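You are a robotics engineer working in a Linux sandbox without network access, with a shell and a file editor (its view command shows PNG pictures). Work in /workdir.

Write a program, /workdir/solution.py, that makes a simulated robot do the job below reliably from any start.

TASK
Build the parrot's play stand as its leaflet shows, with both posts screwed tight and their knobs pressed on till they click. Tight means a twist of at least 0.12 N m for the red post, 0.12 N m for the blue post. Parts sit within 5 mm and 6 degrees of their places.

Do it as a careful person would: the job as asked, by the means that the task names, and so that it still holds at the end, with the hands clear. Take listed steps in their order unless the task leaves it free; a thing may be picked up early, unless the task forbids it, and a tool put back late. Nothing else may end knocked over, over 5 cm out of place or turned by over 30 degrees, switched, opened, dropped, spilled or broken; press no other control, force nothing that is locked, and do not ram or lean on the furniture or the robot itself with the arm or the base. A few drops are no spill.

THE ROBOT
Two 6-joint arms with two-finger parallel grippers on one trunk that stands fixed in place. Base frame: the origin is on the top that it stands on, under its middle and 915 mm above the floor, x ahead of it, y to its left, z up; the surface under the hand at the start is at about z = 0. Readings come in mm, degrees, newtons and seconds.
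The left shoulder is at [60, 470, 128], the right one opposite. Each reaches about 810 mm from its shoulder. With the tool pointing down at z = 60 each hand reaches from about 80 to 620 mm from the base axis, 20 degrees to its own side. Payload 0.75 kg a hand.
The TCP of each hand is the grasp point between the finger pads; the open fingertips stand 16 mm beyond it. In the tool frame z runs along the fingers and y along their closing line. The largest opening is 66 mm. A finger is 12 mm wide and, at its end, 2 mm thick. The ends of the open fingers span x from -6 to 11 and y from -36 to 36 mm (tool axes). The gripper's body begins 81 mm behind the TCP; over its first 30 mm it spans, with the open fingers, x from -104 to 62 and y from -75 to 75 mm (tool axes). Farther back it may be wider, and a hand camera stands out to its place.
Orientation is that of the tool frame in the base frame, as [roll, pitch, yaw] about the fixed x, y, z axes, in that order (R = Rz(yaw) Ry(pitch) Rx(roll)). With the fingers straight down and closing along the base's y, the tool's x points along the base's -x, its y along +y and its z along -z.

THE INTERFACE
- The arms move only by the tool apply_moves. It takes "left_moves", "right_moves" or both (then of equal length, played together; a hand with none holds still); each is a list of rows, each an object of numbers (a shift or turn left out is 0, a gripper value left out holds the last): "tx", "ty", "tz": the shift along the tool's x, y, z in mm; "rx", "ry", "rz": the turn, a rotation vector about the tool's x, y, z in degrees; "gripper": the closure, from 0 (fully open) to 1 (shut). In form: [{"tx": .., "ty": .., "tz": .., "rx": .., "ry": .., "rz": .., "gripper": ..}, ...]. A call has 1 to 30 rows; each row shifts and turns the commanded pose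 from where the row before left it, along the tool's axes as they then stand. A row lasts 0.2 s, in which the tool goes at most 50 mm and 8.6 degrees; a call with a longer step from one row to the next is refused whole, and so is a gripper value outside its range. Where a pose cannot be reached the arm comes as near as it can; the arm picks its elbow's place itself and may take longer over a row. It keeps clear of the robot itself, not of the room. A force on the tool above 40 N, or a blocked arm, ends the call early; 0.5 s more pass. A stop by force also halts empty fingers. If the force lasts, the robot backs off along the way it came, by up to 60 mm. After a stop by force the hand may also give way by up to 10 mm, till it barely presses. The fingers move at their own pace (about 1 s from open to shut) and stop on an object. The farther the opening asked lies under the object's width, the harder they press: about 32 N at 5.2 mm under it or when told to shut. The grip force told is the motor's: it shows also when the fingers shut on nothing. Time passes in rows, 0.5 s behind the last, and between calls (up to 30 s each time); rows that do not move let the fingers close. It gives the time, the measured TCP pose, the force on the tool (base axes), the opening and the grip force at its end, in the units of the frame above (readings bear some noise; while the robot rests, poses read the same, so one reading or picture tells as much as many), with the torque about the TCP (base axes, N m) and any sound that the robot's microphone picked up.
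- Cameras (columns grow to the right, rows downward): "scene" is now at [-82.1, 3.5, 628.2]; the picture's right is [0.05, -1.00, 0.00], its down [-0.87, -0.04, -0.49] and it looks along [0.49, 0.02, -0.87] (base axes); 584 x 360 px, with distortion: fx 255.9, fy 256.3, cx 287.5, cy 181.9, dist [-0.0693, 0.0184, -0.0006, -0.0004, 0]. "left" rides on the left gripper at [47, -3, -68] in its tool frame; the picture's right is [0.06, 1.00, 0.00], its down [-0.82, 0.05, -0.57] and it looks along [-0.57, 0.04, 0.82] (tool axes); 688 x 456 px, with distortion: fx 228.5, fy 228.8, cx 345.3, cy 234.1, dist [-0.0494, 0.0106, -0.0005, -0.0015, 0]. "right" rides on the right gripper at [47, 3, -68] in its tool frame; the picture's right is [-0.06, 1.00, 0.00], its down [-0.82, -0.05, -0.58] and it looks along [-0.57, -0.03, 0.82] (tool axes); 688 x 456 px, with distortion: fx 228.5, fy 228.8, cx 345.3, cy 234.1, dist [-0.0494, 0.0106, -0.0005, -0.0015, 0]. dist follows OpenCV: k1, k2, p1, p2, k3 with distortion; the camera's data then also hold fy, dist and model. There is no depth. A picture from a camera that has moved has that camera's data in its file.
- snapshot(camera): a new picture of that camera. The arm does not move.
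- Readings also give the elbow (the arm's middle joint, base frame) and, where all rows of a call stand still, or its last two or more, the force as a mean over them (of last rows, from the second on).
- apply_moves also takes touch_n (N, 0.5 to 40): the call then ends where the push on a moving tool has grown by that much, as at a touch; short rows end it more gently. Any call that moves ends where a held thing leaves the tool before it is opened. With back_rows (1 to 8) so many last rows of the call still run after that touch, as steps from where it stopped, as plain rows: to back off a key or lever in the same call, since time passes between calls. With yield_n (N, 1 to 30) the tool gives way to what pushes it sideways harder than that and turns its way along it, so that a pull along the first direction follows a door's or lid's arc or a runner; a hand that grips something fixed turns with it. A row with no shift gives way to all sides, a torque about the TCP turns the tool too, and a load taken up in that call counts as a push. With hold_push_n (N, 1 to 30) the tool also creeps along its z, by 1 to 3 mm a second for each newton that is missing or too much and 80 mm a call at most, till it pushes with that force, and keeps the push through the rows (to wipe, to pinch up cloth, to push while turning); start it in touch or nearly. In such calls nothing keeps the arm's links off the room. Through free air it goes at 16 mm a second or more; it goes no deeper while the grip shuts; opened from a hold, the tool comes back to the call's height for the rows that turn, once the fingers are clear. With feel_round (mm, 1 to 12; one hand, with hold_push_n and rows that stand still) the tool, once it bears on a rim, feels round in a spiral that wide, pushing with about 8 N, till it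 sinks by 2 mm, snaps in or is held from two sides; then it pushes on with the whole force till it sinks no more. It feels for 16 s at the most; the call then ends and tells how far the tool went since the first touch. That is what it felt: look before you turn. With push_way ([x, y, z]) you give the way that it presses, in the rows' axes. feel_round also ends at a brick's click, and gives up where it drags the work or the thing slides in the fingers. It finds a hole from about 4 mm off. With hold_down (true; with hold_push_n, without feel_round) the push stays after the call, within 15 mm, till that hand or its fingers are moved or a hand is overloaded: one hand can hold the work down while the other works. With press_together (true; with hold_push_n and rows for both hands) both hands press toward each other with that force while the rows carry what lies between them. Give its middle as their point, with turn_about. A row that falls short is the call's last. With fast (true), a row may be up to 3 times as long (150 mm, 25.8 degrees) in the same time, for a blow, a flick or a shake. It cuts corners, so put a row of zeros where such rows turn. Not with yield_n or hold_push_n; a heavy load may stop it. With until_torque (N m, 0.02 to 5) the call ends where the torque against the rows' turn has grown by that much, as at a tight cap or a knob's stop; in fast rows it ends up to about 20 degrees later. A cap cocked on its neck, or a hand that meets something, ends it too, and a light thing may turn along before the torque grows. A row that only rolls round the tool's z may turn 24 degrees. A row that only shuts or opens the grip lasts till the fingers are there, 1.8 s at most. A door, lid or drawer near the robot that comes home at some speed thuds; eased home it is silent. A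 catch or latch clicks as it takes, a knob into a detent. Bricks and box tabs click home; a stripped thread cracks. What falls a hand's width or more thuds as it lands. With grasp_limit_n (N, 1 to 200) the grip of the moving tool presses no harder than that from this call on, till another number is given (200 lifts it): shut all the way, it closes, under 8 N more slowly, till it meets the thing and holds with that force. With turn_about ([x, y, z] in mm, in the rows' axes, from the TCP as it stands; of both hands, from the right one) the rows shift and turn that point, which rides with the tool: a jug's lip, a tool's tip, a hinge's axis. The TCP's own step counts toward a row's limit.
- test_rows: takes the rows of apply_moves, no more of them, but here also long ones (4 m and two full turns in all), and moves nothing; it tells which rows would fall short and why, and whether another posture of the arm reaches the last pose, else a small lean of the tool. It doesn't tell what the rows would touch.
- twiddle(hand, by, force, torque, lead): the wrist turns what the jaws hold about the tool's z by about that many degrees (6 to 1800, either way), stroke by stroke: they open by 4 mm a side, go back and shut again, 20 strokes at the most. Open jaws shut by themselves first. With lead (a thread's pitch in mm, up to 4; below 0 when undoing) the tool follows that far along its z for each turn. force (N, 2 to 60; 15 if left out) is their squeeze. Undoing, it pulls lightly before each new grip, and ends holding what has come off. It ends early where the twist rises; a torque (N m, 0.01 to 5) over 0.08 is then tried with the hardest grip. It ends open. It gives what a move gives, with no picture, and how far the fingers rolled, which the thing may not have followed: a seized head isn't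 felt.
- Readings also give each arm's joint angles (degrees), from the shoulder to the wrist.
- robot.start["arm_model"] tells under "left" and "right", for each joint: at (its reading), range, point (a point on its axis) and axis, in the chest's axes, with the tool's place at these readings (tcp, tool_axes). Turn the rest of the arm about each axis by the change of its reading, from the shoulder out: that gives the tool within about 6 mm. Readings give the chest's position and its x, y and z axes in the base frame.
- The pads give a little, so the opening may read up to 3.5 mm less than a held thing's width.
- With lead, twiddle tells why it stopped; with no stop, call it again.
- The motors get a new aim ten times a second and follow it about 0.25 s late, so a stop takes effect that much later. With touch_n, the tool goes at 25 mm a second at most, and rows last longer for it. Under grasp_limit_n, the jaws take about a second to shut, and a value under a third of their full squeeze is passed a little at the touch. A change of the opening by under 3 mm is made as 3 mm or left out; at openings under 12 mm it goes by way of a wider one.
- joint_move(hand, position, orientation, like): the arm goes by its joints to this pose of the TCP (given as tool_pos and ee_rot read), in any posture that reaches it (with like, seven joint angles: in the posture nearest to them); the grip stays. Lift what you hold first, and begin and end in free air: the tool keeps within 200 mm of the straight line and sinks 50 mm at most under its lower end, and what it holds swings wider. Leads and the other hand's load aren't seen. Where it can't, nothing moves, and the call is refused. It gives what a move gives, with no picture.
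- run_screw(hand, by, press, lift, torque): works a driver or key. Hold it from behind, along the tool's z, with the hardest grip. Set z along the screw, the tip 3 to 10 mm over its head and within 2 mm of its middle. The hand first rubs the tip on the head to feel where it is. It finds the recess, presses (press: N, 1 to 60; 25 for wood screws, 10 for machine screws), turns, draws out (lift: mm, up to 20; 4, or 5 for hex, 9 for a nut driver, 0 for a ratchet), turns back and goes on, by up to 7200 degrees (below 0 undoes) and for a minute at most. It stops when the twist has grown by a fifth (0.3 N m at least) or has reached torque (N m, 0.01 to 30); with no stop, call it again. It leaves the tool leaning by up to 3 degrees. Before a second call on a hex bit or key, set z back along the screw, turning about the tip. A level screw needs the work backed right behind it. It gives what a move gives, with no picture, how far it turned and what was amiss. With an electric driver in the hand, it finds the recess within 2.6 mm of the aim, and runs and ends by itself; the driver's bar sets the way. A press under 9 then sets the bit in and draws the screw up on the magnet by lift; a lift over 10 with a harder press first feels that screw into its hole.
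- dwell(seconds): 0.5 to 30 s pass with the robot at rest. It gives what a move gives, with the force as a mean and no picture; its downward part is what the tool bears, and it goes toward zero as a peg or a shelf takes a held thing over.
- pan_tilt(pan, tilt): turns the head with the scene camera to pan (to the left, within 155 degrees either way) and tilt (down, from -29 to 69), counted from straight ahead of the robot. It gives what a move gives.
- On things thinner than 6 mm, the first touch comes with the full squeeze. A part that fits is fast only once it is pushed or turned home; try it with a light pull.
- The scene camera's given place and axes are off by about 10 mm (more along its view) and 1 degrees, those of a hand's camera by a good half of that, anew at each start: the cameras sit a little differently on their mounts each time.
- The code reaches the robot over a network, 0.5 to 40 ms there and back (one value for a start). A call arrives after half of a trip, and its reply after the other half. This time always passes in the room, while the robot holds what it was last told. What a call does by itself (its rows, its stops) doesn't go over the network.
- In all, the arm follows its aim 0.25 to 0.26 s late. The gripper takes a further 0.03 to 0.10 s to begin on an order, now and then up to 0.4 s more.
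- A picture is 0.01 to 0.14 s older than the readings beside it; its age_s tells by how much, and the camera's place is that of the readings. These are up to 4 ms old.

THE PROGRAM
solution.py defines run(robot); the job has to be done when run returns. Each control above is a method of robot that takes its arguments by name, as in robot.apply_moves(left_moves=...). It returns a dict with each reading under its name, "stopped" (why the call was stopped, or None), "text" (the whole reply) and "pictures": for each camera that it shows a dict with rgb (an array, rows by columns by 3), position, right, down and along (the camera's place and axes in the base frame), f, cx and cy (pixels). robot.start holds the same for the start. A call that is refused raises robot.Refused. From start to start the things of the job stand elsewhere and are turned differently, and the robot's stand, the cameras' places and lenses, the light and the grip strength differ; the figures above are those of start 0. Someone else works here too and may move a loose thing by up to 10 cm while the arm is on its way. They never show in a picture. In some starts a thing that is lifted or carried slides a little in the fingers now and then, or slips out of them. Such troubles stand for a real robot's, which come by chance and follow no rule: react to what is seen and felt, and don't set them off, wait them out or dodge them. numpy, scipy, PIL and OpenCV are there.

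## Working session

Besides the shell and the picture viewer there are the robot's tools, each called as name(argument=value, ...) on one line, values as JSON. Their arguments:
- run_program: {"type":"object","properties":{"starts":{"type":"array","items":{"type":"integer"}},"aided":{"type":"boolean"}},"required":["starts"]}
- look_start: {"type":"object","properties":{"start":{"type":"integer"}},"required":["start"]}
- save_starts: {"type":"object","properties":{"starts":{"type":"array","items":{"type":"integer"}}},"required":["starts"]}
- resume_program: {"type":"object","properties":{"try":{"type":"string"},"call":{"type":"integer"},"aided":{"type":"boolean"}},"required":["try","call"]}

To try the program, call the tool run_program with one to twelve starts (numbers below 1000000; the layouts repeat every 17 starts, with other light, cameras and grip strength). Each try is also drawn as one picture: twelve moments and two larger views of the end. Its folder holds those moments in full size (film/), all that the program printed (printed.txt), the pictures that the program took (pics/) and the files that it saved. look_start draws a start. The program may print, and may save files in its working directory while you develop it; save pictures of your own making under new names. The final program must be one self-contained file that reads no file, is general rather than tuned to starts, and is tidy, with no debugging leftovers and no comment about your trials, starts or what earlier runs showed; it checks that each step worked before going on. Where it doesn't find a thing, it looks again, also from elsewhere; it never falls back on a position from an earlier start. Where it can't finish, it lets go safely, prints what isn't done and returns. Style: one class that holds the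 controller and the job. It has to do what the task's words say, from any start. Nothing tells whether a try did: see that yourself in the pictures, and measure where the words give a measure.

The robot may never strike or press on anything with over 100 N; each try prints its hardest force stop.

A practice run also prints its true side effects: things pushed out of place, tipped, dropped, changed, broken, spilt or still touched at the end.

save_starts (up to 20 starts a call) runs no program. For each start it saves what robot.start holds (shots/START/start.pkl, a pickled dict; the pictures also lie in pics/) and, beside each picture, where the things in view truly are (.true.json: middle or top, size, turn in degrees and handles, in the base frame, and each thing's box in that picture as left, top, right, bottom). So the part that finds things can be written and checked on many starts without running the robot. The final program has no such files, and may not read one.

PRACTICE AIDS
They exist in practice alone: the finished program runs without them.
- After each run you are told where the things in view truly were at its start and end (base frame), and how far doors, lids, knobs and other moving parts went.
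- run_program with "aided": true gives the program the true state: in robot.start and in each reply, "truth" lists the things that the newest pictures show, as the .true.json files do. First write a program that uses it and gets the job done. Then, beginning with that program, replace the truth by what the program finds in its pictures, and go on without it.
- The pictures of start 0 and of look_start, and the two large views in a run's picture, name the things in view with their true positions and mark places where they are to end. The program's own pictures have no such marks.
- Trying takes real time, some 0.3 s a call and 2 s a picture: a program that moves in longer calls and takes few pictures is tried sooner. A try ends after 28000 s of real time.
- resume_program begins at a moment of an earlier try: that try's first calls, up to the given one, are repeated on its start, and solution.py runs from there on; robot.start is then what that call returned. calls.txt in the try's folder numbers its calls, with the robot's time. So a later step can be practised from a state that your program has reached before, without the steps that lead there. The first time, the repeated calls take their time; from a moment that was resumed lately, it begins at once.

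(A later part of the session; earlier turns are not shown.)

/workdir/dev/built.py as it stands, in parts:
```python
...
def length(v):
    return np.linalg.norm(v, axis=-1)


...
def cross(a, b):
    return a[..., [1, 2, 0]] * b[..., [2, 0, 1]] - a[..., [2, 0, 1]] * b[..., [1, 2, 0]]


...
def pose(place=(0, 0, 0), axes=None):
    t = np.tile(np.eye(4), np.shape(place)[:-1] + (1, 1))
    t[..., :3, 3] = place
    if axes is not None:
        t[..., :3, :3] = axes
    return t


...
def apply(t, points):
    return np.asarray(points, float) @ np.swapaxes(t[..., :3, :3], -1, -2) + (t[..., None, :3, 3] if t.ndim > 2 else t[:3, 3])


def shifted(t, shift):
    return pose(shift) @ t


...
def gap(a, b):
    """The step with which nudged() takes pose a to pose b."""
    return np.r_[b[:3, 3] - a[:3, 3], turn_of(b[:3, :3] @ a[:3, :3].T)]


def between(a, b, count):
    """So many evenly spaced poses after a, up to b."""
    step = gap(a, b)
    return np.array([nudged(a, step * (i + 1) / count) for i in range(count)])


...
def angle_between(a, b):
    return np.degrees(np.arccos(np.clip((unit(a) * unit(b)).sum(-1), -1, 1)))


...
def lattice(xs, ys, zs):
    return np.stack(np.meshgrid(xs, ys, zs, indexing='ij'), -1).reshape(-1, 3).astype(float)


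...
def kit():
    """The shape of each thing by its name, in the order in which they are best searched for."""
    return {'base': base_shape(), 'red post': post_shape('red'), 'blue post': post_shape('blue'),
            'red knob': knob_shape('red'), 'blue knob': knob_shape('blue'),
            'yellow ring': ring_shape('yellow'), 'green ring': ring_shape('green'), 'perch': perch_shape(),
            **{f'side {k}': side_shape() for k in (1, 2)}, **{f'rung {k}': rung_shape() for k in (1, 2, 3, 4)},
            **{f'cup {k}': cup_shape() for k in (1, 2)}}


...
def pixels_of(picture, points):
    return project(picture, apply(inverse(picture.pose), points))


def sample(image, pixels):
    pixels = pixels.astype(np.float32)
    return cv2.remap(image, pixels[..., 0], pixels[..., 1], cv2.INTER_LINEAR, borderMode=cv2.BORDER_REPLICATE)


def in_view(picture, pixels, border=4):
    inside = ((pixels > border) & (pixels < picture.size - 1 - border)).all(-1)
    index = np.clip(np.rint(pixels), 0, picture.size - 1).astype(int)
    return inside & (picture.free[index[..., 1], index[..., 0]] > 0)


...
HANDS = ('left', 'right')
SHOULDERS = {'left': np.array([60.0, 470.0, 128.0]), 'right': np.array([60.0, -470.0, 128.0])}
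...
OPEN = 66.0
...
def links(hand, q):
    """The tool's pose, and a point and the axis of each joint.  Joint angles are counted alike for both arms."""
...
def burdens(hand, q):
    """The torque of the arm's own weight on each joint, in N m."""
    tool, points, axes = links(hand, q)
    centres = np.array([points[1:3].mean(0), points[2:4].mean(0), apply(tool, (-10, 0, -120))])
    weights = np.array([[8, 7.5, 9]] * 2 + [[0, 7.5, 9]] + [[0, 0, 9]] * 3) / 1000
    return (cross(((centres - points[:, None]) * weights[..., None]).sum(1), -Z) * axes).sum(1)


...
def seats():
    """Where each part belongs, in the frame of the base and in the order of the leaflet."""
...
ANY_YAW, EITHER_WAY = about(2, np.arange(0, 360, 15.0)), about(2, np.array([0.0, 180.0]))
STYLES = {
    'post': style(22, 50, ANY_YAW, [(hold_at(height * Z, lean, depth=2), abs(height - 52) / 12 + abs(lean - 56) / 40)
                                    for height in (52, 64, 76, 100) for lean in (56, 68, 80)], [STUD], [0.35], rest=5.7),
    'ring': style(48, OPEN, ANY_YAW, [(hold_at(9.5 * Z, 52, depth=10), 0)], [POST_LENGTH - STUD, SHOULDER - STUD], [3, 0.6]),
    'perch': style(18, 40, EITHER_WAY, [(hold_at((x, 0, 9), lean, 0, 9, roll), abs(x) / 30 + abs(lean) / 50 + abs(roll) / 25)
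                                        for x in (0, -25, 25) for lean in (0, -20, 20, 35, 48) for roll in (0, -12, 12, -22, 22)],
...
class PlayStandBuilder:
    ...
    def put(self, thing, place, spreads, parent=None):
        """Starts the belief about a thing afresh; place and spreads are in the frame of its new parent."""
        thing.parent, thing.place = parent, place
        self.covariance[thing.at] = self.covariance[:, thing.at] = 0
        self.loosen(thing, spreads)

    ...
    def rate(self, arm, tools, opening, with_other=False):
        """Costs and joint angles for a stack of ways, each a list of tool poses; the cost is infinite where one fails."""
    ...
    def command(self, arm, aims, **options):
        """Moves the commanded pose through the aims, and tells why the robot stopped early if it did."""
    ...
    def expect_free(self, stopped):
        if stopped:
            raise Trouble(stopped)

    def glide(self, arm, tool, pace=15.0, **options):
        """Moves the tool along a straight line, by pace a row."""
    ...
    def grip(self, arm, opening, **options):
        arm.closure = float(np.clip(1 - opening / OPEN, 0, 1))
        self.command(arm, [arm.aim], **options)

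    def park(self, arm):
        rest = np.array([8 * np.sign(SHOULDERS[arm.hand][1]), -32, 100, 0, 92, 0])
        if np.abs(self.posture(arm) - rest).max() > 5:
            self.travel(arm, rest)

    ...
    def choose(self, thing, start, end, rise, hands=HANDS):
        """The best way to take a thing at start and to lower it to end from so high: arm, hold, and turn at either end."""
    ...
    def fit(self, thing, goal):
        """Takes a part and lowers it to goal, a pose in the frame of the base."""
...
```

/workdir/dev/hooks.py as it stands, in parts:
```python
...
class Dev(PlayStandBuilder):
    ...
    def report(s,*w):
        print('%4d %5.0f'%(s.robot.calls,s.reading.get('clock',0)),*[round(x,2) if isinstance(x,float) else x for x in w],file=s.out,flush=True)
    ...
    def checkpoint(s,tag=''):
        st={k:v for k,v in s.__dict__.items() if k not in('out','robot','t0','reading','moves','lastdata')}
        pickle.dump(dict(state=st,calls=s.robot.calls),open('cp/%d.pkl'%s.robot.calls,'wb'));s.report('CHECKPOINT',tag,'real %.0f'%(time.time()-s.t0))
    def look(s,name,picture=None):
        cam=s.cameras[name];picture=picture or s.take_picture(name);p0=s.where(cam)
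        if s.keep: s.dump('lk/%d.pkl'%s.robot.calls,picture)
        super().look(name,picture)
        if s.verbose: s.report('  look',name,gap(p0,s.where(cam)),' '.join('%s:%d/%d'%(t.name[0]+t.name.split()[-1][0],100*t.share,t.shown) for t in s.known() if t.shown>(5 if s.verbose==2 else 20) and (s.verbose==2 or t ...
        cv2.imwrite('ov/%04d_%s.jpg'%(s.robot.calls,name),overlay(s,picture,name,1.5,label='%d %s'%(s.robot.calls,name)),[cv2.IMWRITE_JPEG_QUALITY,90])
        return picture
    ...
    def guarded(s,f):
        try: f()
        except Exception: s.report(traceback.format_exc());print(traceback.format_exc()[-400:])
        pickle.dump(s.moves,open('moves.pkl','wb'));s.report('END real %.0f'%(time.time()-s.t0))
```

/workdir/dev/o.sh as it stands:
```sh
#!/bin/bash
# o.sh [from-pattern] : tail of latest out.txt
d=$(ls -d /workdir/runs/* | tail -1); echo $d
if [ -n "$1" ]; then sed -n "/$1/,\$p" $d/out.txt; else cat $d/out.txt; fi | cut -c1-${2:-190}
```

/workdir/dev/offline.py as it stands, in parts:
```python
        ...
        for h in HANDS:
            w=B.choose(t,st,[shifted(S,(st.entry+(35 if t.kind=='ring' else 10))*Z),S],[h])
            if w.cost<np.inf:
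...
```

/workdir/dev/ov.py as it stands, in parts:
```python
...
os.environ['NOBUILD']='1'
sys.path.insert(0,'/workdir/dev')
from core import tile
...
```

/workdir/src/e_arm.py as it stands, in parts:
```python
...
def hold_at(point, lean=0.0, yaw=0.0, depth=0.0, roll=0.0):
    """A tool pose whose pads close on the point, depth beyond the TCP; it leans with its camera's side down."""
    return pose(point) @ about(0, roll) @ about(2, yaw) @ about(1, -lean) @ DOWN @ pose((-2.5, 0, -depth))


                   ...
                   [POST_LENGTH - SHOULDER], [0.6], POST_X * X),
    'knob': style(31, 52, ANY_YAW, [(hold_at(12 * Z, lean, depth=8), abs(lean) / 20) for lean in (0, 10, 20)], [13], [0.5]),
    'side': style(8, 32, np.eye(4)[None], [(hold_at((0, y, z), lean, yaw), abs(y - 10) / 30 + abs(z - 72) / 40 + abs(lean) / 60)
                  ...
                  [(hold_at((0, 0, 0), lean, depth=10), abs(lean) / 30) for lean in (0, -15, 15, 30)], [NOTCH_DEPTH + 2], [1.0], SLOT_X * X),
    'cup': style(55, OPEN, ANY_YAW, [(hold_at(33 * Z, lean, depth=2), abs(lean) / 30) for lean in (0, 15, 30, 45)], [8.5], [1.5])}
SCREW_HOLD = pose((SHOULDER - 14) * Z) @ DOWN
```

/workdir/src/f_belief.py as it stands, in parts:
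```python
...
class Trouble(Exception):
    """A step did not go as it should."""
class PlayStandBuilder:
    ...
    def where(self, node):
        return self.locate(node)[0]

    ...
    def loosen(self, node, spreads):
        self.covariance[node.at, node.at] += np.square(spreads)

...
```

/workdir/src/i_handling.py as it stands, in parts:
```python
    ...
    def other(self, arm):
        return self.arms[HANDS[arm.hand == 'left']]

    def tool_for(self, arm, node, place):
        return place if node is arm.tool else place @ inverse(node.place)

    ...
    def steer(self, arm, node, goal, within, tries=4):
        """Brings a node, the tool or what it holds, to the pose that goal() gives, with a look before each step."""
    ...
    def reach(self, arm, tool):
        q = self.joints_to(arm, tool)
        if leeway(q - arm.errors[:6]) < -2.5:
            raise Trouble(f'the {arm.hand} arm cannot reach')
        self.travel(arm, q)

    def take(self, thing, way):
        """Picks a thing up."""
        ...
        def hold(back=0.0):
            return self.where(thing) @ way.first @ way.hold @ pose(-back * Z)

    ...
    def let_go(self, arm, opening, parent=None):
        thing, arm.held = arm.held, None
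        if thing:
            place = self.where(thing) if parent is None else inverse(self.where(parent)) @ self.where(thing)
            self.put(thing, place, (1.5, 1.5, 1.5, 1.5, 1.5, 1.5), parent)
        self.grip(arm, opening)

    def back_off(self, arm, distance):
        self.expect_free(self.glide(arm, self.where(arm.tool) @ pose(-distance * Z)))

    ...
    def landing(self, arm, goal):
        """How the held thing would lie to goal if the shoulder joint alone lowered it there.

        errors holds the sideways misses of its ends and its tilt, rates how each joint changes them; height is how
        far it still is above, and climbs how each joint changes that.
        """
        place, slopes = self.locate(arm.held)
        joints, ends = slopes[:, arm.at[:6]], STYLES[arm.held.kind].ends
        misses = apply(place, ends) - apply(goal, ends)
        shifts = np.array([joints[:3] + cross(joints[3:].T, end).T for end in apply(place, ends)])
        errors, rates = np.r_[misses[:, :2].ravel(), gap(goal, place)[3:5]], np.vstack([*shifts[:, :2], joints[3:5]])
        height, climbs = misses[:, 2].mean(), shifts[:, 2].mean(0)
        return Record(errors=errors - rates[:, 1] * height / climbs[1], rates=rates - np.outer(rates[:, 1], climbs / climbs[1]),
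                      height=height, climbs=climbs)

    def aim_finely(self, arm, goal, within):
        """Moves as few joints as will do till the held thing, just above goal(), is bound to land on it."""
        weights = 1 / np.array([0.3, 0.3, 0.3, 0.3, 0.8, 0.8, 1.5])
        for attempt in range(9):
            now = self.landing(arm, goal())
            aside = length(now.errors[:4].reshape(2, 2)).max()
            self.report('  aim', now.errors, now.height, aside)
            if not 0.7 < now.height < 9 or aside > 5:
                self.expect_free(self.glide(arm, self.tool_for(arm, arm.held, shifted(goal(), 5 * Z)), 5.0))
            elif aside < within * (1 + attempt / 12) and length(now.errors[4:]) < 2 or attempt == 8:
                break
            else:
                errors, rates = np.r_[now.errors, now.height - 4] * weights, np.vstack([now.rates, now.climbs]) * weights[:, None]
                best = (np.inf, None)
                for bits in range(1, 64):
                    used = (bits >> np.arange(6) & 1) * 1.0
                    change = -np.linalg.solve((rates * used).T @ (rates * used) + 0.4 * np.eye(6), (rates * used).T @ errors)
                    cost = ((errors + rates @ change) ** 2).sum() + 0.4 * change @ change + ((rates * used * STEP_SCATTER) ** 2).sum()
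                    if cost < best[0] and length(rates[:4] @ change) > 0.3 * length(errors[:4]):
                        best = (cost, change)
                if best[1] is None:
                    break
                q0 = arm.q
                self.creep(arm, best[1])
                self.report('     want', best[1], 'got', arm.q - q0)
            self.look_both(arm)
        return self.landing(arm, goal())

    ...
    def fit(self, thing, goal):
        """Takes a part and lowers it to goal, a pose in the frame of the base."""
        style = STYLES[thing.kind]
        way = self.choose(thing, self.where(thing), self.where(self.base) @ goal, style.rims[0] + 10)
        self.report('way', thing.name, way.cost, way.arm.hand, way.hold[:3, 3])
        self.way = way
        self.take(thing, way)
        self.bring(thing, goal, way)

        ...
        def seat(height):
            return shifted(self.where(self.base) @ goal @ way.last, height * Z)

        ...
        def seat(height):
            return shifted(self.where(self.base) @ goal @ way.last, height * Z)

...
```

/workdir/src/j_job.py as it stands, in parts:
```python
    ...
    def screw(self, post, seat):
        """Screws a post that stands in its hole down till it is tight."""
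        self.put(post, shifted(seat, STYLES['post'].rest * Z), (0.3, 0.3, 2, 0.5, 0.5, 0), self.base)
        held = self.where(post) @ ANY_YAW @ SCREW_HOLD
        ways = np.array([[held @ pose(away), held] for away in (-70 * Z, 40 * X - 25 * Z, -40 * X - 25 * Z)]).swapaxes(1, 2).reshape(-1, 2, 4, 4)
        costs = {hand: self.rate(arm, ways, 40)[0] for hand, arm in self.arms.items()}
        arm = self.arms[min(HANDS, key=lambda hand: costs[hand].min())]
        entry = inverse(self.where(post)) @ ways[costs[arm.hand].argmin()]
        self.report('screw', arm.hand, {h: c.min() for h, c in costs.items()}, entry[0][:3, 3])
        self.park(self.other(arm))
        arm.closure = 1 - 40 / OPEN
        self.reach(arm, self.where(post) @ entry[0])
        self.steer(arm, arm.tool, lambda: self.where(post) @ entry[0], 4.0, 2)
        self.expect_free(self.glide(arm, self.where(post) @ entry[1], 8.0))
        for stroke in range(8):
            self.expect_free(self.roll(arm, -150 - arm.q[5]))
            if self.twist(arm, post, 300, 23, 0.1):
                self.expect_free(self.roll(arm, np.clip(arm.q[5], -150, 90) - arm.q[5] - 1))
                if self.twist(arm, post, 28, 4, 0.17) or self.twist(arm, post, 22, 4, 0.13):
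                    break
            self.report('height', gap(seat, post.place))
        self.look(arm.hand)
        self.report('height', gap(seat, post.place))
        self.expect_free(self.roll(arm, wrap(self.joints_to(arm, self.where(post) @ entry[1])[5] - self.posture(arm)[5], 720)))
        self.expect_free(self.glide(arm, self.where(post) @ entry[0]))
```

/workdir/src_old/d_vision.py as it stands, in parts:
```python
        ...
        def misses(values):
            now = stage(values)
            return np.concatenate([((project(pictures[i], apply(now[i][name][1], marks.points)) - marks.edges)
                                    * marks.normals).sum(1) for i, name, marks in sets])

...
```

resume_program(try="029_start1", call=138, aided=true)

```text
start 1: the program ran to its end; ended at 277 s after 94 calls; force stops 0; side effects: none; picture: runs/030_start1/film.png
truly, at the start (base frame, mm): play stand base middle [267.0, -90.0, 18.0], turned -90.0 degrees; ladder side middle [362.0, -366.0, 72.0], turned 8.0 degrees; ladder side middle [421.0, -357.0, 72.0], turned 8.0 degrees; ladder rung middle [255.0, -327.0, 12.0], turned -82.0 degrees; ladder rung middle [264.0, -387.0, 12.0], turned -82.0 degrees; ladder rung middle [273.0, -446.0, 12.0], turned -82.0 degrees; ladder rung middle [281.0, -505.0, 12.0], turned -82.0 degrees; treat cup middle [181.0, 324.0, 22.0], turned -91.0 degrees; treat cup middle [179.0, 234.0, 22.0], turned -91.0 degrees; yellow chew ring middle [419.0, -479.0, 13.0], turned -82.0 degrees; green chew ring middle [262.0, 197.0, 13.0], turned -91.0 degrees; perch middle [265.0, 135.0, 14.0], turned -1.0 degrees; red post middle [354.0, 320.0, 111.0], turned -91.0 degrees; red knob middle [267.0, 332.0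, 18.0], turned -91.0 degrees; blue post middle [353.0, 245.0, 111.0], turned -91.0 degrees; blue knob middle [265.0, 270.0, 18.0], turned -91.0 degrees
truly, at the end (base frame, mm): play stand base middle [263.0, -90.0, 18.0], turned -90.0 degrees; ladder side middle [362.0, -366.0, 72.0], turned 8.0 degrees; ladder side middle [421.0, -357.0, 72.0], turned 8.0 degrees; ladder rung middle [255.0, -327.0, 12.0], turned -82.0 degrees; ladder rung middle [264.0, -387.0, 12.0], turned -82.0 degrees; ladder rung middle [273.0, -446.0, 12.0], turned -82.0 degrees; ladder rung middle [281.0, -505.0, 12.0], turned -82.0 degrees; treat cup middle [181.0, 324.0, 22.0], turned -91.0 degrees; treat cup middle [179.0, 234.0, 22.0], turned -91.0 degrees; yellow chew ring middle [419.0, -479.0, 13.0], turned -82.0 degrees; green chew ring middle [262.0, 197.0, 13.0], turned -91.0 degrees; perch middle [265.0, 135.0, 14.0], turned -1.0 degrees; red post middle [336.0, 18.0, 115.0], turned -29.0 degrees; red knob middle [267.0, 332.0, 18.0], turned -91.0 degrees; blue post middle [334.0, -198.0, 115.0], turned 153.0 degrees; blue knob middle [265.0, 270.0, 18.0], turned -91.0 degrees
```

```bash
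cd /workdir && dev/o.sh "" 170
```

```text
/workdir/runs/030_start1
 138   140 screw left {'left': np.float64(2.123185743826639e-05), 'right': np.float64(inf)} [-34.64 -20.   185.  ]
 141   147   miss [-0.19  1.22 -2.3   0.23  0.52  0.26] 1.29
 144   151   miss [-2.26  2.22 -1.29 -0.13  0.28  0.  ] 3.17
 146   153   miss [ 0.41 -0.21 -1.15  0.12  0.15 -0.  ] 0.46
 148   158 twist 0.1 299.3 0.1 False
 149   159 height [-0.03  0.12  4.82 -0.13 -0.09 -0.  ]
 151   162   miss [ 0.12  1.45 -4.76  0.3   0.26  0.  ] 1.46
 153   164   miss [-0.45  0.42 -1.46  0.1   0.29 -0.  ] 0.61
 155   168 twist 0.1 299.6 0.08 False
 156   169 height [-0.09  0.11  3.28  0.01 -0.12 -0.  ]
 158   172   miss [-1.52 -0.85 -3.77 -0.02  0.12 -0.  ] 1.74
 160   174   miss [-0.88 -0.23 -1.07  0.07  0.24 -0.  ] 0.91
 162   178 twist 0.1 299.4 0.11 False
 163   179 height [-0.17  0.12  1.59  0.04 -0.08 -0.  ]
 165   182   miss [ 3.28 -0.65 -4.8   0.02  0.09 -0.  ] 3.34
 167   184   miss [-2.81  0.19 -1.11  0.15  0.2   0.  ] 2.82
 169   185   miss [-0.26  0.28 -0.9   0.02  0.37  0.  ] 0.38
 171   186    TEXT apply_moves stopped in row 10 (left hand): the torque grew by the amount asked; the commanded pose is now the measured one
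 171   190 twist 0.1 180.5 -0.26 True
 174   192   miss [-0.38 -1.15 -0.12 -0.16  0.01 -0.  ] 1.21
 176   193   miss [-0.29  0.51  0.21  0.13  0.14  0.  ] 0.59
 178   194    TEXT apply_moves stopped in row 6 (left hand): the torque grew by the amount asked; the commanded pose is now the measured one
 178   197 twist 0.17 15.5 -0.21 True
 180   198 height [-0.06  0.06 -1.05 -0.16  0.05 -0.  ]
 182   201 CHECKPOINT red post real 58
 182   201 [('play stand base', [266.0, -88.0, 18.0], -89.0), ('red post', [336.0, 21.0, 115.0], -28.0)]
 182   201 screw right {'left': np.float64(inf), 'right': np.float64(0.002551579678894953)} [-28.28  28.28 185.  ]
 186   209   miss [ 1.81  2.08  2.51  0.04 -0.08  0.17] 2.79
 189   213   miss [-0.79 -0.53  1.77  0.44 -0.17  0.  ] 0.95
 191   215   miss [-0.07 -0.94  1.27 -0.17  0.12 -0.  ] 0.94
 193   221 twist 0.1 299.3 0.11 False
 194   222 height [-0.04 -0.06  4.58 -0.1   0.04  0.  ]
 196   226   miss [-0.11  0.33  1.18  0.11 -0.13 -0.  ] 0.34
 198   233 twist 0.1 299.4 0.14 False
 199   234 height [-0.03 -0.11  3.39 -0.12  0.06  0.  ]
 201   237   miss [-0.56 -0.3  -0.01  0.1  -0.14 -0.  ] 0.64
 203   243 twist 0.1 299.0 0.13 False
 204   244 height [-0.   -0.15  1.87 -0.15  0.05 -0.  ]
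 206   247   miss [-0.03 -0.44 -1.69  0.07 -0.3  -0.  ] 0.44
 208   248   miss [-1.22 -0.2   0.95 -0.11  0.23 -0.  ] 1.24
 210   250   miss [-0.53  0.02  0.18  0.02  0.14 -0.  ] 0.53
 212   256 twist 0.1 299.4 0.31 False
 213   257 height [ 0.03 -0.26  0.07 -0.18  0.06 -0.  ]
 215   260   miss [-1.53 -3.29 -1.9  -0.15  0.21 -0.  ] 3.63
 217   262   miss [-0.19 -2.03  0.13 -0.24  0.25 -0.  ] 2.03
 219   263   miss [ 0.34 -1.51  0.11 -0.12  0.04  0.  ] 1.55
 221   264   miss [ 0.26 -1.38  0.15 -0.11  0.02 -0.  ] 1.41
 223   265    TEXT apply_moves stopped in row 3 (right hand): the torque grew by the amount asked; the commanded pose is now the measured one
 223   266 twist 0.1 15.7 -0.25 True
 226   268   miss [-0.7  -0.16  0.14 -0.12  0.25 -0.  ] 0.72
 228   269    TEXT apply_moves stopped in row 6 (right hand): the torque grew by the amount asked; the commanded pose is now the measured one
 228   272 twist 0.17 17.1 -0.24 True
 230   273 height [ 0.06 -0.41 -1.15 -0.2   0.04 -0.  ]
 232   277 CHECKPOINT blue post real 138
 232   277 [('play stand base', [263.0, -90.0, 18.0], -90.0), ('blue post', [334.0, -198.0, 115.0], 153.0)]
 232   277 END real 138
```

```bash
cd /workdir && sed -i 's/if self.twist(arm, post, 300, 23, 0.1):/if self.twist(arm, post, 300, 23 if gap(seat, post.place)[2] > 2.3 else 8, 0.1):/' src/j_job.py && cat > solution.py <<'E'
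import sys; sys.path.insert(0,'/workdir/dev')
from hooks import *
def run(robot):
    B=Dev(robot,'/workdir/runs/030_start1/cp/232.pkl')
    def job():
        B.verbose=True
        for n in ('yellow ring','green ring'):
            B.fit(B.things[n],seats()[n]);B.checkpoint(n)
            B.report([(t['name'],t['centre'],t['yaw']) for t in B.robot.truth if n.split()[0] in t['name'] or 'base' in t['name']])
    B.guarded(job)
E
```

```text
(no output)
```

resume_program(try="030_start1", call=232, aided=true)

```text
start 1: the program ran to its end; ended at 440 s after 186 calls; force stops 0; side effects: none; picture: runs/031_start1/film.png
truly, at the start (base frame, mm): play stand base middle [267.0, -90.0, 18.0], turned -90.0 degrees; ladder side middle [362.0, -366.0, 72.0], turned 8.0 degrees; ladder side middle [421.0, -357.0, 72.0], turned 8.0 degrees; ladder rung middle [255.0, -327.0, 12.0], turned -82.0 degrees; ladder rung middle [264.0, -387.0, 12.0], turned -82.0 degrees; ladder rung middle [273.0, -446.0, 12.0], turned -82.0 degrees; ladder rung middle [281.0, -505.0, 12.0], turned -82.0 degrees; treat cup middle [181.0, 324.0, 22.0], turned -91.0 degrees; treat cup middle [179.0, 234.0, 22.0], turned -91.0 degrees; yellow chew ring middle [419.0, -479.0, 13.0], turned -82.0 degrees; green chew ring middle [262.0, 197.0, 13.0], turned -91.0 degrees; perch middle [265.0, 135.0, 14.0], turned -1.0 degrees; red post middle [354.0, 320.0, 111.0], turned -91.0 degrees; red knob middle [267.0, 332.0, 18.0], turned -91.0 degrees; blue post middle [353.0, 245.0, 111.0], turned -91.0 degrees; blue knob middle [265.0, 270.0, 18.0], turned -91.0 degrees
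truly, at the end (base frame, mm): play stand base middle [263.0, -90.0, 18.0], turned -90.0 degrees; ladder side middle [362.0, -366.0, 72.0], turned 8.0 degrees; ladder side middle [421.0, -357.0, 72.0], turned 8.0 degrees; ladder rung middle [255.0, -327.0, 12.0], turned -82.0 degrees; ladder rung middle [264.0, -387.0, 12.0], turned -82.0 degrees; ladder rung middle [273.0, -446.0, 12.0], turned -82.0 degrees; ladder rung middle [281.0, -505.0, 12.0], turned -82.0 degrees; treat cup middle [181.0, 324.0, 22.0], turned -91.0 degrees; treat cup middle [179.0, 234.0, 22.0], turned -91.0 degrees; yellow chew ring middle [337.0, 19.0, 34.0], turned -113.0 degrees; green chew ring middle [335.0, -197.0, 34.0], turned 135.0 degrees; perch middle [265.0, 135.0, 14.0], turned -1.0 degrees; red post middle [336.0, 18.0, 115.0], turned -29.0 degrees; red knob middle [267.0, 332.0, 18.0], turned -91.0 degrees; blue post middle [334.0, -198.0, 115.0], turned 153.0 degrees; blue knob middle [265.0, 270.0, 18.0], turned -91.0 degrees
```

```bash
cd /workdir && dev/o.sh "" 170 | grep -v look
```

```text
/workdir/runs/031_start1
 232   277 way yellow ring 4.41 right [-6.34  0.   17.63]
 236   286   miss [ 0.7   0.88  3.16 -0.26 -0.36 -0.55] 1.22
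 238   288   miss [ 0.51 -0.62  0.51  0.15  0.02 -0.1 ] 0.84
 239   290 gripped yellow ring 46.7 29.5
 241   291 in hand [-1.11  0.23 -0.43 -0.09  0.01 -0.05]
 244   303 CHECKPOINT hover real 29
 247   307   aim [ 0.62  2.33  0.62  2.33 -0.26 -0.2 ] 11.15 2.41
 250   309   aim [0.17 1.06 0.17 1.06 0.26 0.16] 3.78 1.07
 264   318 rim 191.0 [ 1.16  0.47 -6.75 -0.91  0.46 -0.05]
 264   318   aim [ 2.26  3.93  2.26  3.93 -0.96  0.47] 24.25 4.54
 267   320   aim [ 1.16  1.24  1.16  1.24  0.08 -0.  ] 5.0 1.7
 271   324      want [-0.   -0.   -0.    0.72  0.33 -0.  ] got [0.  0.2 0.5 0.6 0.  0.3]
 273   324   aim [-1.19 -0.93 -1.19 -0.93 -0.14  0.85] -1.54 1.51
 276   325   aim [ 0.07  2.38  0.07  2.38  0.51 -0.09] 8.12 2.38
 287   334      want [-0.    0.28 -0.    0.33  0.66 -0.  ] got [ 0.   0.4 -0.2  0.5  0.6 -0.2]
 289   334   aim [ 0.28  0.7   0.28  0.7  -0.07  0.36] 3.66 0.76
 296   338 rim 160.0 [ 0.61  1.32 -2.19 -0.53  0.56 -0.37]
 299   341 down [  0.14   0.9  115.81  -0.77   1.44  -0.01]
 302   344 down [ 0.76 -0.12 75.92  0.16  0.23 -0.12]
 305   346 down [ 0.96  1.18 38.08  0.48 -0.27 -0.22]
 308   349 down [ 0.5   1.3  -0.58  0.07  0.26 -0.3 ]
 312   352 left at [ 0.73  1.08 -0.31 -0.17 -0.17 -0.3 ]
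 312   352 CHECKPOINT yellow ring real 102
 312   352 [('play stand base', [263.0, -90.0, 18.0], -90.0), ('yellow chew ring', [337.0, 19.0, 34.0], -113.0)]
 312   352 way green ring 5.22 right [-6.34  0.   17.63]
 316   363   miss [-0.14 -0.73 -2.16 -0.37  0.27  0.06] 0.81
 318   365   miss [-0.31 -0.89 -0.7  -0.17  0.25  0.09] 0.98
 319   366 gripped green ring 46.8 28.8
 321   368 in hand [ 1.63  0.1  -0.18 -0.04  0.33 -0.07]
 324   375 CHECKPOINT hover real 124
 327   380   aim [ 1.9   3.28  1.9   3.28 -0.22 -0.23] 14.02 3.79
 330   381   aim [0.85 3.1  0.85 3.1  0.05 0.23] 4.27 3.21
 340   387 rim 191.0 [ 0.79  2.82 -6.96 -1.79  0.7   0.1 ]
 340   387   aim [ 2.83  7.87  2.83  7.87 -1.85  0.72] 24.04 8.36
 343   389   aim [ 0.61  2.7   0.61  2.7  -0.12  0.  ] 6.01 2.76
 352   396      want [-0.    0.58 -0.   -0.29  0.9  -0.  ] got [-0.1  0.6  0.4  0.   1.   0.2]
 354   396   aim [-1.17 -2.29 -1.17 -2.29 -1.63  0.37] 1.54 2.57
 362   403      want [-0.   -0.54 -0.   -0.   -0.78 -0.16] got [-0.1 -0.2  0.  -0.3 -0.6 -0.6]
 364   403   aim [ 1.02 -1.39  1.02 -1.39 -1.43  0.37] 3.24 1.73
 367   405      want [-0.   -0.45 -0.    0.62 -0.47 -0.  ] got [ 0.  -0.7  0.   0.3 -0.7  0. ]
 369   405   aim [ 1.09  0.9   1.09  0.9  -0.44  0.07] 5.67 1.41
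 377   412      want [-0.    0.23 -0.    0.21  0.31 -0.  ] got [ 0.   0.5  0.   0.6  0.5 -0.2]
 379   412   aim [-1.65 -0.87 -1.65 -0.87 -0.98  1.34] 1.34 1.87
 386   417      want [-0.   -0.31 -0.   -0.4  -0.3   0.11] got [ 0.  -0.1  0.  -0.1 -0.3  0. ]
 388   417   aim [-0.31 -0.34 -0.31 -0.34 -0.42  1.44] 2.31 0.47
 402   426 rim 160.0 [ 0.94  0.15 -4.8  -2.05  1.18  0.2 ]
 405   429 down [  1.     0.25 115.18  -0.13   0.52   0.04]
 408   432 down [ 1.28  0.14 75.12  0.02  0.29 -0.1 ]
 411   434 down [ 0.46  0.6  37.92 -0.06  0.5  -0.39]
 414   437 down [0.99 0.46 0.58 1.59 2.02 0.16]
 418   440 left at [0.62 0.82 0.47 2.06 2.32 0.15]
 418   440 CHECKPOINT green ring real 215
 418   440 [('play stand base', [263.0, -90.0, 18.0], -90.0), ('green chew ring', [335.0, -197.0, 34.0], 135.0)]
 418   440 END real 215
```

```bash
cd /workdir && cat > solution.py <<'E'
import sys; sys.path.insert(0,'/workdir/dev')
from hooks import *
def run(robot):
    B=Dev(robot,'/workdir/runs/031_start1/cp/418.pkl')
    def job():
        B.verbose=True
        for n in ('perch',):
            B.fit(B.things[n],seats()[n]);B.checkpoint(n)
            B.report([(t['name'],t['centre'],t['yaw']) for t in B.robot.truth if n.split()[0] in t['name'] or 'base' in t['name']])
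    B.guarded(job)
E
```

```text
(no output)
```

resume_program(try="031_start1", call=418, aided=true)

```text
start 1: the program ran to its end; ended at 576 s after 175 calls; force stops 0; side effects: none; picture: runs/032_start1/film.png
truly, at the start (base frame, mm): play stand base middle [267.0, -90.0, 18.0], turned -90.0 degrees; ladder side middle [362.0, -366.0, 72.0], turned 8.0 degrees; ladder side middle [421.0, -357.0, 72.0], turned 8.0 degrees; ladder rung middle [255.0, -327.0, 12.0], turned -82.0 degrees; ladder rung middle [264.0, -387.0, 12.0], turned -82.0 degrees; ladder rung middle [273.0, -446.0, 12.0], turned -82.0 degrees; ladder rung middle [281.0, -505.0, 12.0], turned -82.0 degrees; treat cup middle [181.0, 324.0, 22.0], turned -91.0 degrees; treat cup middle [179.0, 234.0, 22.0], turned -91.0 degrees; yellow chew ring middle [419.0, -479.0, 13.0], turned -82.0 degrees; green chew ring middle [262.0, 197.0, 13.0], turned -91.0 degrees; perch middle [265.0, 135.0, 14.0], turned -1.0 degrees; red post middle [354.0, 320.0, 111.0], turned -91.0 degrees; red knob middle [267.0, 332.0, 18.0], turned -91.0 degrees; blue post middle [353.0, 245.0, 111.0], turned -91.0 degrees; blue knob middle [265.0, 270.0, 18.0], turned -91.0 degrees
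truly, at the end (base frame, mm): play stand base middle [264.0, -89.0, 18.0], turned -90.0 degrees; ladder side middle [362.0, -366.0, 72.0], turned 8.0 degrees; ladder side middle [421.0, -357.0, 72.0], turned 8.0 degrees; ladder rung middle [255.0, -327.0, 12.0], turned -82.0 degrees; ladder rung middle [264.0, -387.0, 12.0], turned -82.0 degrees; ladder rung middle [273.0, -446.0, 12.0], turned -82.0 degrees; ladder rung middle [281.0, -505.0, 12.0], turned -82.0 degrees; treat cup middle [181.0, 324.0, 22.0], turned -91.0 degrees; treat cup middle [179.0, 234.0, 22.0], turned -91.0 degrees; yellow chew ring middle [337.0, 20.0, 34.0], turned -112.0 degrees; green chew ring middle [337.0, -196.0, 34.0], turned 135.0 degrees; perch middle [336.0, -88.0, 195.0], turned 90.0 degrees; red post middle [336.0, 19.0, 115.0], turned -29.0 degrees; red knob middle [267.0, 332.0, 18.0], turned -91.0 degrees; blue post middle [336.0, -197.0, 115.0], turned 154.0 degrees; blue knob middle [265.0, 270.0, 18.0], turned -91.0 degrees
```

```bash
cd /workdir && dev/o.sh "" 170 | grep -v look
```

```text
/workdir/runs/032_start1
 418   440 way perch 1.69 left [-3.11  0.   17.81]
 421   454   miss [ 1.17 -2.22 -0.99 -0.24 -0.01  0.04] 2.52
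 423   456   miss [-1.42 -1.27 -2.59 -0.08 -0.18 -0.04] 1.91
 425   457   miss [-1.23 -1.21 -2.28  0.01 -0.31 -0.05] 1.75
 427   458   miss [-1.54 -1.52 -2.41  0.14 -0.3  -0.25] 2.2
 428   459 gripped perch 16.2 28.7
 430   460 in hand [ 0.27  0.12  0.17 -0.11  0.03  0.19]
 432   466 CHECKPOINT hover real 30
 435   470   aim [ 3.58 -1.31  4.77 -1.36 -1.05 -0.35] 18.09 4.96
 438   472   aim [ 0.87 -0.04 -0.44 -0.04  0.24 -0.27] 2.5 0.87
 449   481      want [-0.   -0.14 -0.   -0.   -0.   -0.43] got [-0.1 -0.4  0.3  0.1 -0.1 -0.7]
 451   481   aim [-2.08  0.24  0.1   0.44  1.89 -0.52] 5.38 2.1
 461   490      want [-0.    0.14 -0.    0.14 -0.2   0.84] got [0.  0.2 0.3 0.1 0.  1. ]
 463   490   aim [-0.36  0.57 -1.61  1.43  4.99 -1.08] 2.07 2.15
 475   499      want [-0.   -0.13 -0.    0.07 -0.39 -0.23] got [ 0.   0.1 -1.3  0.   0.2 -0.3]
 477   499   aim [ 0.89 -2.58  1.79 -1.64  4.75 -1.74] 7.72 2.73
 494   512      want [-0.    0.23 -0.   -0.    0.69 -0.  ] got [ 0.1  0.5  0.7  0.1  0.8 -0.1]
 496   512   aim [-1.35  0.79 -0.54  1.57  5.18 -1.03] -4.2 1.66
 499   515   aim [ 2.28  0.03  0.31  0.14  1.64 -0.2 ] 4.44 2.28
 504   519      want [-0.   -0.   -0.   -0.28  0.15 -0.83] got [ 0.1 -0.7  1.1 -0.3  0.2 -0.8]
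 506   519   aim [-1.28  3.04 -1.31  3.21  1.97  0.62] 4.51 3.47
 514   526      want [-0.    0.23 -0.   -0.32 -0.91  0.37] got [ 0.   0.3  0.1 -0.2 -0.7  0.2]
 516   526   aim [0.03 0.91 0.22 0.99 1.35 0.35] 2.1 1.01
 522   529 rim 31.0 [ 1.09  0.24 -1.58  1.2  -0.08 -0.14]
 526   532   aim [ 0.77 -1.01  0.82 -0.96  0.84 -0.25] 5.86 1.27
 530   536      want [-0.   -0.   -0.   -0.    0.35 -0.15] got [ 0.1 -0.3  0.6 -0.3  0.5 -0.2]
 532   536   aim [-1.48  1.94 -1.5   2.03  1.3   0.31] 4.32 2.52
 541   543      want [-0.    0.15 -0.   -0.07 -0.68  0.33] got [ 0.2  0.1 -0.2 -0.2 -0.3  0.4]
 543   543   aim [1.21 0.87 0.83 0.92 0.86 0.09] 5.67 1.49
 546   546      want [-0.    0.2  -0.   -0.4  -0.   -0.22] got [ 0.   0.3  0.1 -0.2 -0.1 -0.5]
 548   546   aim [-0.7   0.55  0.83  0.62  0.99  0.57] 1.6 1.03
 561   556      want [-0.   -0.19 -0.   -0.15 -0.11  0.55] got [ 0.  -0.1 -0.2 -0.2  0.4  0.6]
 563   556   aim [ 0.33  1.29 -0.66  1.33  1.01  0.36] 4.08 1.48
 565   558      want [-0.   -0.   -0.   -0.22 -0.33 -0.21] got [ 0.  -0.3  0.1 -0.2 -0.5  0. ]
 567   558   aim [ 0.72 -0.41  0.58 -0.4   0.32  0.22] 7.84 0.83
 586   571 rim 31.0 [-0.5   0.64 -7.    0.88  0.82  0.2 ]
 589   573 down [ 0.48  1.1   1.16  0.01  0.07 -0.38]
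 593   576 left at [ 0.41  0.84  0.28 -0.   -0.2  -0.32]
 593   576 CHECKPOINT perch real 186
 593   576 [('play stand base', [264.0, -89.0, 18.0], -90.0), ('perch', [336.0, -88.0, 195.0], 90.0)]
 593   576 END real 186
```

```bash
cd /workdir && python3 - <<'E'
s=open('src/e_arm.py').read()
s=s.replace("""[(hold_at(12 * Z, lean, depth=8), abs(lean) / 20) for lean in (0, 10, 20)], [13], [0.5]),""",
"""[(hold_at(12.5 * Z, lean, depth=9), abs(lean - 20) / 30) for lean in (0, 20, 35, 50, 60)], [13], [0.5], rest=5),""")
s=s.replace("for lean in (0, 15, 30, 45)], [8.5], [1.5])}","for lean in (0, 15, 30, 45, 60)], [8.5], [1.5])}")
open('src/e_arm.py','w').write(s)
s=open('dev/offline.py').read()
s=s.replace("B.choose(t,st,[shifted(S,(st.entry+(35 if t.kind=='ring' else 10))*Z),S],[h])","B.choose(t,B.where(t),S,st.rims[0]+10,[h])")
open('dev/offline.py','w').write(s)
E
cd dev; python3 offline.py 1 0 4 12
```

```text
start 1 [267. -90.] -90
  red post     | l 1.4 hold [-1.  0. 55.] lean 68 q [-57  22 122   5 -32  -3] 0.1s
  blue post    | l 1.2 hold [-0.  0. 55.] lean 56 q [-70  52  55  25  19 -29] | r 5.2 hold [-1.  0. 67.] lean 68 q [ 57   4 150  36 -45 -16] 0.1s
  yellow ring  | r 4.6 hold [-6.  0. 18.] lean 52 q [ 71  29 101 -80  32 107] 0.0s
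  green ring   | r 5.2 hold [-6.  0. 18.] lean 52 q [ 67  28 103 -48  80 135] 0.0s
  perch        | l 2.3 hold [-3.  0. 18.] lean 35 q [-58  36  48 -19  67  35] | r 3.2 hold [-1. -2. 18.] lean 23 q [ 44  17  74  23  83 -45] 0.1s
  red knob     | l 0.0 hold [-1.  0. 22.] lean 20 q [-58  21  64  -1  75   2] 0.0s
  blue knob    0.0s
  side 1       | r 1.0 hold [ 0.  2. 73.] lean 15 q [ 73  21  90 -16  65  80] 0.0s
  side 2       | r 1.3 hold [ 0. 14. 85.] lean 0 q [  60   10  103    0   67 -120] 0.0s
  rung 1       | r 0.1 hold [ 2.  0. 10.] lean 0 q [ 77  14 105 -11  59  -7] 0.1s
  rung 2       | r 0.1 hold [ 2.  0. 10.] lean 0 q [ 72  13 100 -11  64 -13] 0.1s
  rung 3       | r 0.0 hold [ 2.  0. 10.] lean 0 q [ 72  12  98 -21  65 -10] 0.1s
  rung 4       | r 0.1 hold [ 2.  0. 10.] lean 0 q [ 68  12  92 -20  69 -16] 0.0s
  cup 1        | l 0.0 hold [ 2.  0. 35.] lean 0 q [-72  30  78   0  71   3] 0.1s
  cup 2        | r 3.0 hold [ 0.  0. 36.] lean 45 q [  37   -4  143   69   45 -121] 0.1s
start 0 [263. -74.] -173
  red post     | l 1.7 hold [-0.  0. 55.] lean 56 q [-69  46  67  60  30 -76] 0.1s
  blue post    | l 1.6 hold [-0.  0. 55.] lean 56 q [-67  47  65 -63  54  93] | r 5.1 hold [-2.  0. 67.] lean 80 q [ 35  15 149 -80 -77  16] 0.1s
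  yellow ring  | r 6.0 hold [-6.  0. 18.] lean 52 q [ 65  44  73 -44  93 128] 0.0s
  green ring   | l 4.0 hold [-6.  0. 18.] lean 52 q [-85  37  86  67  14 -76] 0.0s
  perch        | r 5.0 hold [30.  2. 16.] lean 23 q [  66  -11  110  -13   61 -114] 0.1s
  red knob     | l 1.8 hold [-5.  0. 20.] lean 50 q [-60  36  51  -9  44  11] 0.0s
  blue knob    | l 1.7 hold [-3.  0. 21.] lean 35 q [-80  36  44  -2  65   3] 0.0s
  side 1       | r 1.0 hold [ 0. 15. 71.] lean 15 q [ 63  38  63  -8  92 -34] 0.0s
  side 2       | r 1.0 hold [ 0. 14. 85.] lean 0 q [ 69  18  91   0  71 -28] 0.0s
  rung 1       | r 0.2 hold [ 2.  0. 10.] lean 0 q [63 25 89 14 50 49] 0.1s
  rung 2       | r 0.2 hold [ 2.  0. 10.] lean 0 q [66 28 76  0 76 59] 0.1s
  rung 3       | r 0.2 hold [ 2.  0. 10.] lean 0 q [66 28 72 -5 89 59] 0.1s
  rung 4       | r 0.2 hold [ 2.  0. 10.] lean 0 q [ 66  27  69 -10 101  58] 0.0s
  cup 1        | l 0.4 hold [ 2.  0. 35.] lean 0 q [-58  47  48   0  85 115] 0.1s
  cup 2        | l 0.2 hold [ 2.  0. 35.] lean 0 q [-79  35  70   0  75 -71] | r 3.5 hold [ 0.  0. 36.] lean 45 q [ 95  19 110 -58  53 111] 0.1s
start 4 [ 238. -112.] -3
  red post     | l 1.4 hold [-1.  0. 55.] lean 68 q [-84  19 127 -10 -34   6] 0.1s
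  blue post    | l 1.3 hold [-1.  0. 55.] lean 68 q [-60  29 107   7 -25  -6] | r 2.6 hold [-0.  0. 55.] lean 56 q [  37   32   92   65   64 -116] 0.1s
  yellow ring  | r 4.6 hold [-6.  0. 18.] lean 52 q [  63   15  126   88   40 -128] 0.0s
  green ring   | l 4.4 hold [-6.  0. 18.] lean 52 q [-54  31  98 -86  19 100] | r 5.3 hold [-6.  0. 18.] lean 52 q [  39   28  104   72   47 -115] 0.0s
  perch        | l 1.7 hold [-3.  0. 18.] lean 35 q [-83  32  55  34  87 -80] | r 1.4 hold [ 2. -2. 18.] lean 12 q [65 13 78  5 78 67] 0.1s
  red knob     | l 0.0 hold [-1.  0. 22.] lean 20 q [-82  16  71   2  73  -4] 0.0s
  blue knob    | l 0.9 hold [-3.  0. 21.] lean 35 q [-60  23  65  -2  57   3] 0.0s
  side 1       | r 0.9 hold [ 0.  2. 73.] lean 15 q [ 65  -2 122   8  46 -26] 0.0s
  side 2       | r 1.0 hold [ 0.  2. 73.] lean 15 q [ 52   6 113  11  50 -42] 0.0s
  rung 1       | r 0.2 hold [ 2.  0. 10.] lean 0 q [ 50  -6 133  20  38  39] 0.1s
  rung 2       | r 0.2 hold [ 2.  0. 10.] lean 0 q [ 54  -4 125  16  43  47] 0.1s
  rung 3       | r 0.1 hold [ 2.  0. 10.] lean 0 q [ 57  -2 116  13  49  53] 0.1s
  rung 4       | r 0.2 hold [ 2.  0. 10.] lean 0 q [ 57  -2 114  21  44  48] 0.0s
  cup 1        | l 3.2 hold [ 1.  0. 36.] lean 30 q [-91  54  39  27  71 -63] 0.0s
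  cup 2        0.0s
start 12 [225. -79.] 7
  red post     | l 1.5 hold [-1.  0. 55.] lean 68 q [-76  18 129  34 -38 -19] 0.1s
  blue post    | l 1.2 hold [-1.  0. 55.] lean 68 q [-64  22 121 -20 -32  13] | r 2.0 hold [-0.  0. 55.] lean 56 q [  43   39   79   62   70 -111] 0.1s
  yellow ring  | r 4.6 hold [-6.  0. 18.] lean 52 q [  65   19  120   80   45 -125] 0.0s
  green ring   | l 4.6 hold [-6.  0. 18.] lean 52 q [ -74   28  104   78   39 -112] | r 5.7 hold [-6.  0. 18.] lean 52 q [  45   34   92   67   52 -110] 0.0s
  perch        | l 0.8 hold [ 5.  0. 17.] lean 20 q [-80  28  57  20  94  94] | r 1.2 hold [ 2. -2. 18.] lean 12 q [69 18 71  6 80 61] 0.1s
  red knob     | l 0.0 hold [-1.  0. 22.] lean 20 q [-85  13  76   1  71  -2] 0.0s
  blue knob    | l 0.1 hold [-1.  0. 22.] lean 20 q [-62  22  63   3  76  -9] 0.0s
  side 1       | r 0.9 hold [ 0.  2. 73.] lean 15 q [ 67   2 117  10  48 -36] 0.0s
  side 2       | r 1.0 hold [ 0.  2. 73.] lean 15 q [ 55  11 105  12  53 -48] 0.0s
  rung 1       | r 0.2 hold [ 2.  0. 10.] lean 0 q [ 52   0 126  21  41  30] 0.1s
  rung 2       | r 0.1 hold [ 2.  0. 10.] lean 0 q [ 56   1 118  18  46  38] 0.1s
  rung 3       | r 0.1 hold [ 2.  0. 10.] lean 0 q [ 60   4 109  15  52  45] 0.1s
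  rung 4       | r 0.2 hold [ 2.  0. 10.] lean 0 q [63  7 99 13 58 51] 0.0s
  cup 1        0.0s
  cup 2        0.0s
```

```bash
cd /workdir && python3 - <<'E'
s=open('src/i_handling.py').read()
s=s.replace("""    misses = apply(place, ends)""","""    misses = apply(place, ends)""")
s=s.replace("""                      height=height, climbs=climbs)""","""                      height=height, lowest=misses[:, 2].min(), climbs=climbs)""")
s=s.replace("if not 0.7 < now.height < 9 or aside > 5:","if now.lowest < 1 or now.height > 10 or aside > 5:")
s=s.replace("shifted(goal(), 5 * Z)), 5.0))","shifted(goal(), 5.5 * Z)), 5.0))").replace("np.r_[now.errors, now.height - 4]","np.r_[now.errors, now.lowest - 4]")
s=s.replace("""        self.report('way', thing.name, way.cost, way.arm.hand, way.hold[:3, 3])
""","""        if way.cost > 8:
            self.hand_over(thing, self.where(self.base) @ goal)
            way = self.choose(thing, self.where(thing), self.where(self.base) @ goal, style.rims[0] + 10)
        self.report('way', thing.name, way.cost, way.arm.hand, way.hold[:3, 3])
""")
s+='''
    def free_spots(self, thing):
        """Poses at which a part could stand on the bare table, those that lie best for both arms first."""
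        for arm in self.arms.values():
            self.park(arm)
        picture = self.look('scene')
        xs, ys = np.arange(30.0, 520, 4), np.arange(-260.0, 260, 4)
        pixels = pixels_of(picture, lattice(xs, ys, [0])).reshape(len(xs), len(ys), 2)
        light = cv2.medianBlur(sample(picture.light, pixels), 5)
        bare = (light > np.percentile(light, 80) - 0.28) & (cv2.medianBlur(sample(picture.strength, pixels), 5) < 0.11)
        room = 4 * cv2.distanceTransform(np.pad(bare & in_view(picture, pixels), 1).astype(np.uint8), cv2.DIST_L2, 5)[1:-1, 1:-1]
        self.bare = room
        spots = lattice(xs[::6], ys[::6], [thing.form.rest])[room[::6, ::6].ravel() > length(thing.form.half[:2]) + 2]
        return pose(spots[np.argsort(np.max([length(spots - shoulder) for shoulder in SHOULDERS.values()], 0))])

    def hand_over(self, thing, seat):
        """Sets a part down at a spot from where it can be taken to its seat."""
        best = (np.inf, None, None)
        for spot in self.free_spots(thing)[:30]:
            onward = self.choose(thing, spot, seat, STYLES[thing.kind].rims[0] + 10)
            way = self.choose(thing, self.where(thing), spot, 30) if onward.cost < best[0] else onward
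            if way.cost + onward.cost < best[0]:
                best = (way.cost + onward.cost, way, spot)
        _, way, spot = best
        if not way:
            raise Trouble(f'no hand can take the {thing.name} to its place')
        self.report('hand over', best[0], spot[:3, 3], way.arm.hand)
        self.take(thing, way)
        self.set_down(way.arm, spot @ way.last)

    def set_down(self, arm, spot):
        thing, style = arm.held, STYLES[arm.held.kind]
        self.reach(arm, self.tool_for(arm, thing, shifted(spot, 25 * Z)))
        self.steer(arm, thing, lambda: shifted(spot, 20 * Z), 4.0, 1)
        self.expect_free(self.glide(arm, self.tool_for(arm, thing, shifted(spot, -2.5 * Z)), 4.0, free=False))
        self.let_go(arm, min(style.width + 16, OPEN))
        self.put(thing, spot, (3, 3, 0.7, 0.3, 0.3, 3 * bool(thing.form.period)))
        self.back_off(arm, style.back)
        self.look(arm.hand)
'''
open('src/i_handling.py','w').write(s)
s=open('src/j_job.py').read()
s+='''
    # ------------------------------------------------------------ pressing

    def bear(self, arm, force):
        """Makes the tool push down with about that force, by commanding each joint as far as it will trail."""
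        tool, points, axes = links(arm.hand, arm.q)
        load = burdens(arm.hand, arm.q)
        extra = (cross(apply(tool, 16 * Z) - points, -force / 1000 * Z) * axes).sum(1)
        lead = np.clip(extra / 0.5, -1, 1)
        aim = arm.q + (arm.trail * np.c_[load - extra, lead, lead * np.abs(load - extra)]).sum(1)
        return self.command(arm, list(between(arm.aim, links(arm.hand, aim)[0], 3)) + [links(arm.hand, aim)[0]] * 2)

    def press(self, knob, seat):
        """Presses a knob that stands on its pin down with the fingertips, till it clicks."""
        tools = np.array([hold_at(27 * Z, lean, depth=16) @ pose(-min(lean / 2.5, 4) * X) for lean in (0, 10, 20, 30)])
        tools = (ANY_YAW @ tools[:, None]).reshape(-1, 4, 4)
        ways = np.stack([shifted(self.where(knob) @ tools, height * Z) for height in (25, 4)], 1)
        costs = {hand: self.rate(arm, ways, 8)[0] + angle_between(tools[:, :3, 2], -Z) / 12 for hand, arm in self.arms.items()}
        arm = self.arms[min(HANDS, key=lambda hand: costs[hand].min())]
        tool = tools[costs[arm.hand].argmin()]
        self.report('press', arm.hand, {h: c.min() for h, c in costs.items()}, angle_between(tool[:3, 2], -Z))

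        def over(height):
            return shifted(pose(self.where(knob)[:3, 3], self.where(self.base)[:3, :3] @ axes) @ tool, height * Z)

        axes = self.where(self.base)[:3, :3].T @ self.where(knob)[:3, :3]
        self.park(self.other(arm))
        self.grip(arm, 8)
        self.reach(arm, over(25))
        self.steer(arm, arm.tool, lambda: over(25), 4.0, 1)
        self.expect_free(self.glide(arm, over(6), 5.0))
        self.steer(arm, arm.tool, lambda: over(5), 1.5, 3)
        self.expect_free(self.glide(arm, over(-3), 3.0, free=False))
        for force in (8, 14, 20, 26, 32):
            stopped = self.bear(arm, force)
            self.report('bear', force, self.reading[arm.hand + '_contact_force'], gap(over(0), self.where(arm.tool)), stopped)
            if 'click' in self.reading['text'] or stopped:
                break
        self.report(self.reading.keys())
        self.expect_free(self.glide(arm, over(25), 5.0, free=False))
        self.loosen(knob, (0.5, 0.5, 5, 0, 0, 0))
        self.look(arm.hand)
        self.report('knob at', gap(seat, knob.place))
'''
open('src/j_job.py','w').write(s)
E
cat > solution.py <<'E'
import sys; sys.path.insert(0,'/workdir/dev')
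from hooks import *
def run(robot):
    B=Dev(robot,'/workdir/runs/032_start1/cp/593.pkl')
    def job():
        B.verbose=True
        for n in ('red knob','blue knob'):
            B.fit(B.things[n],seats()[n]);B.checkpoint(n)
            B.report([(t['name'],t['centre'],t['tilt']) for t in B.robot.truth if n in t['name'] or 'base' in t['name']])
            B.press(B.things[n],seats()[n]);B.checkpoint(n)
            B.report([(t['name'],t['centre'],t['tilt']) for t in B.robot.truth if n in t['name'] or 'base' in t['name']])
        cv2.imwrite('bare.png',np.clip(B.bare*4,0,255).astype(np.uint8)[::-1,::-1])
    B.guarded(job)
E
```

```text
(no output)
```

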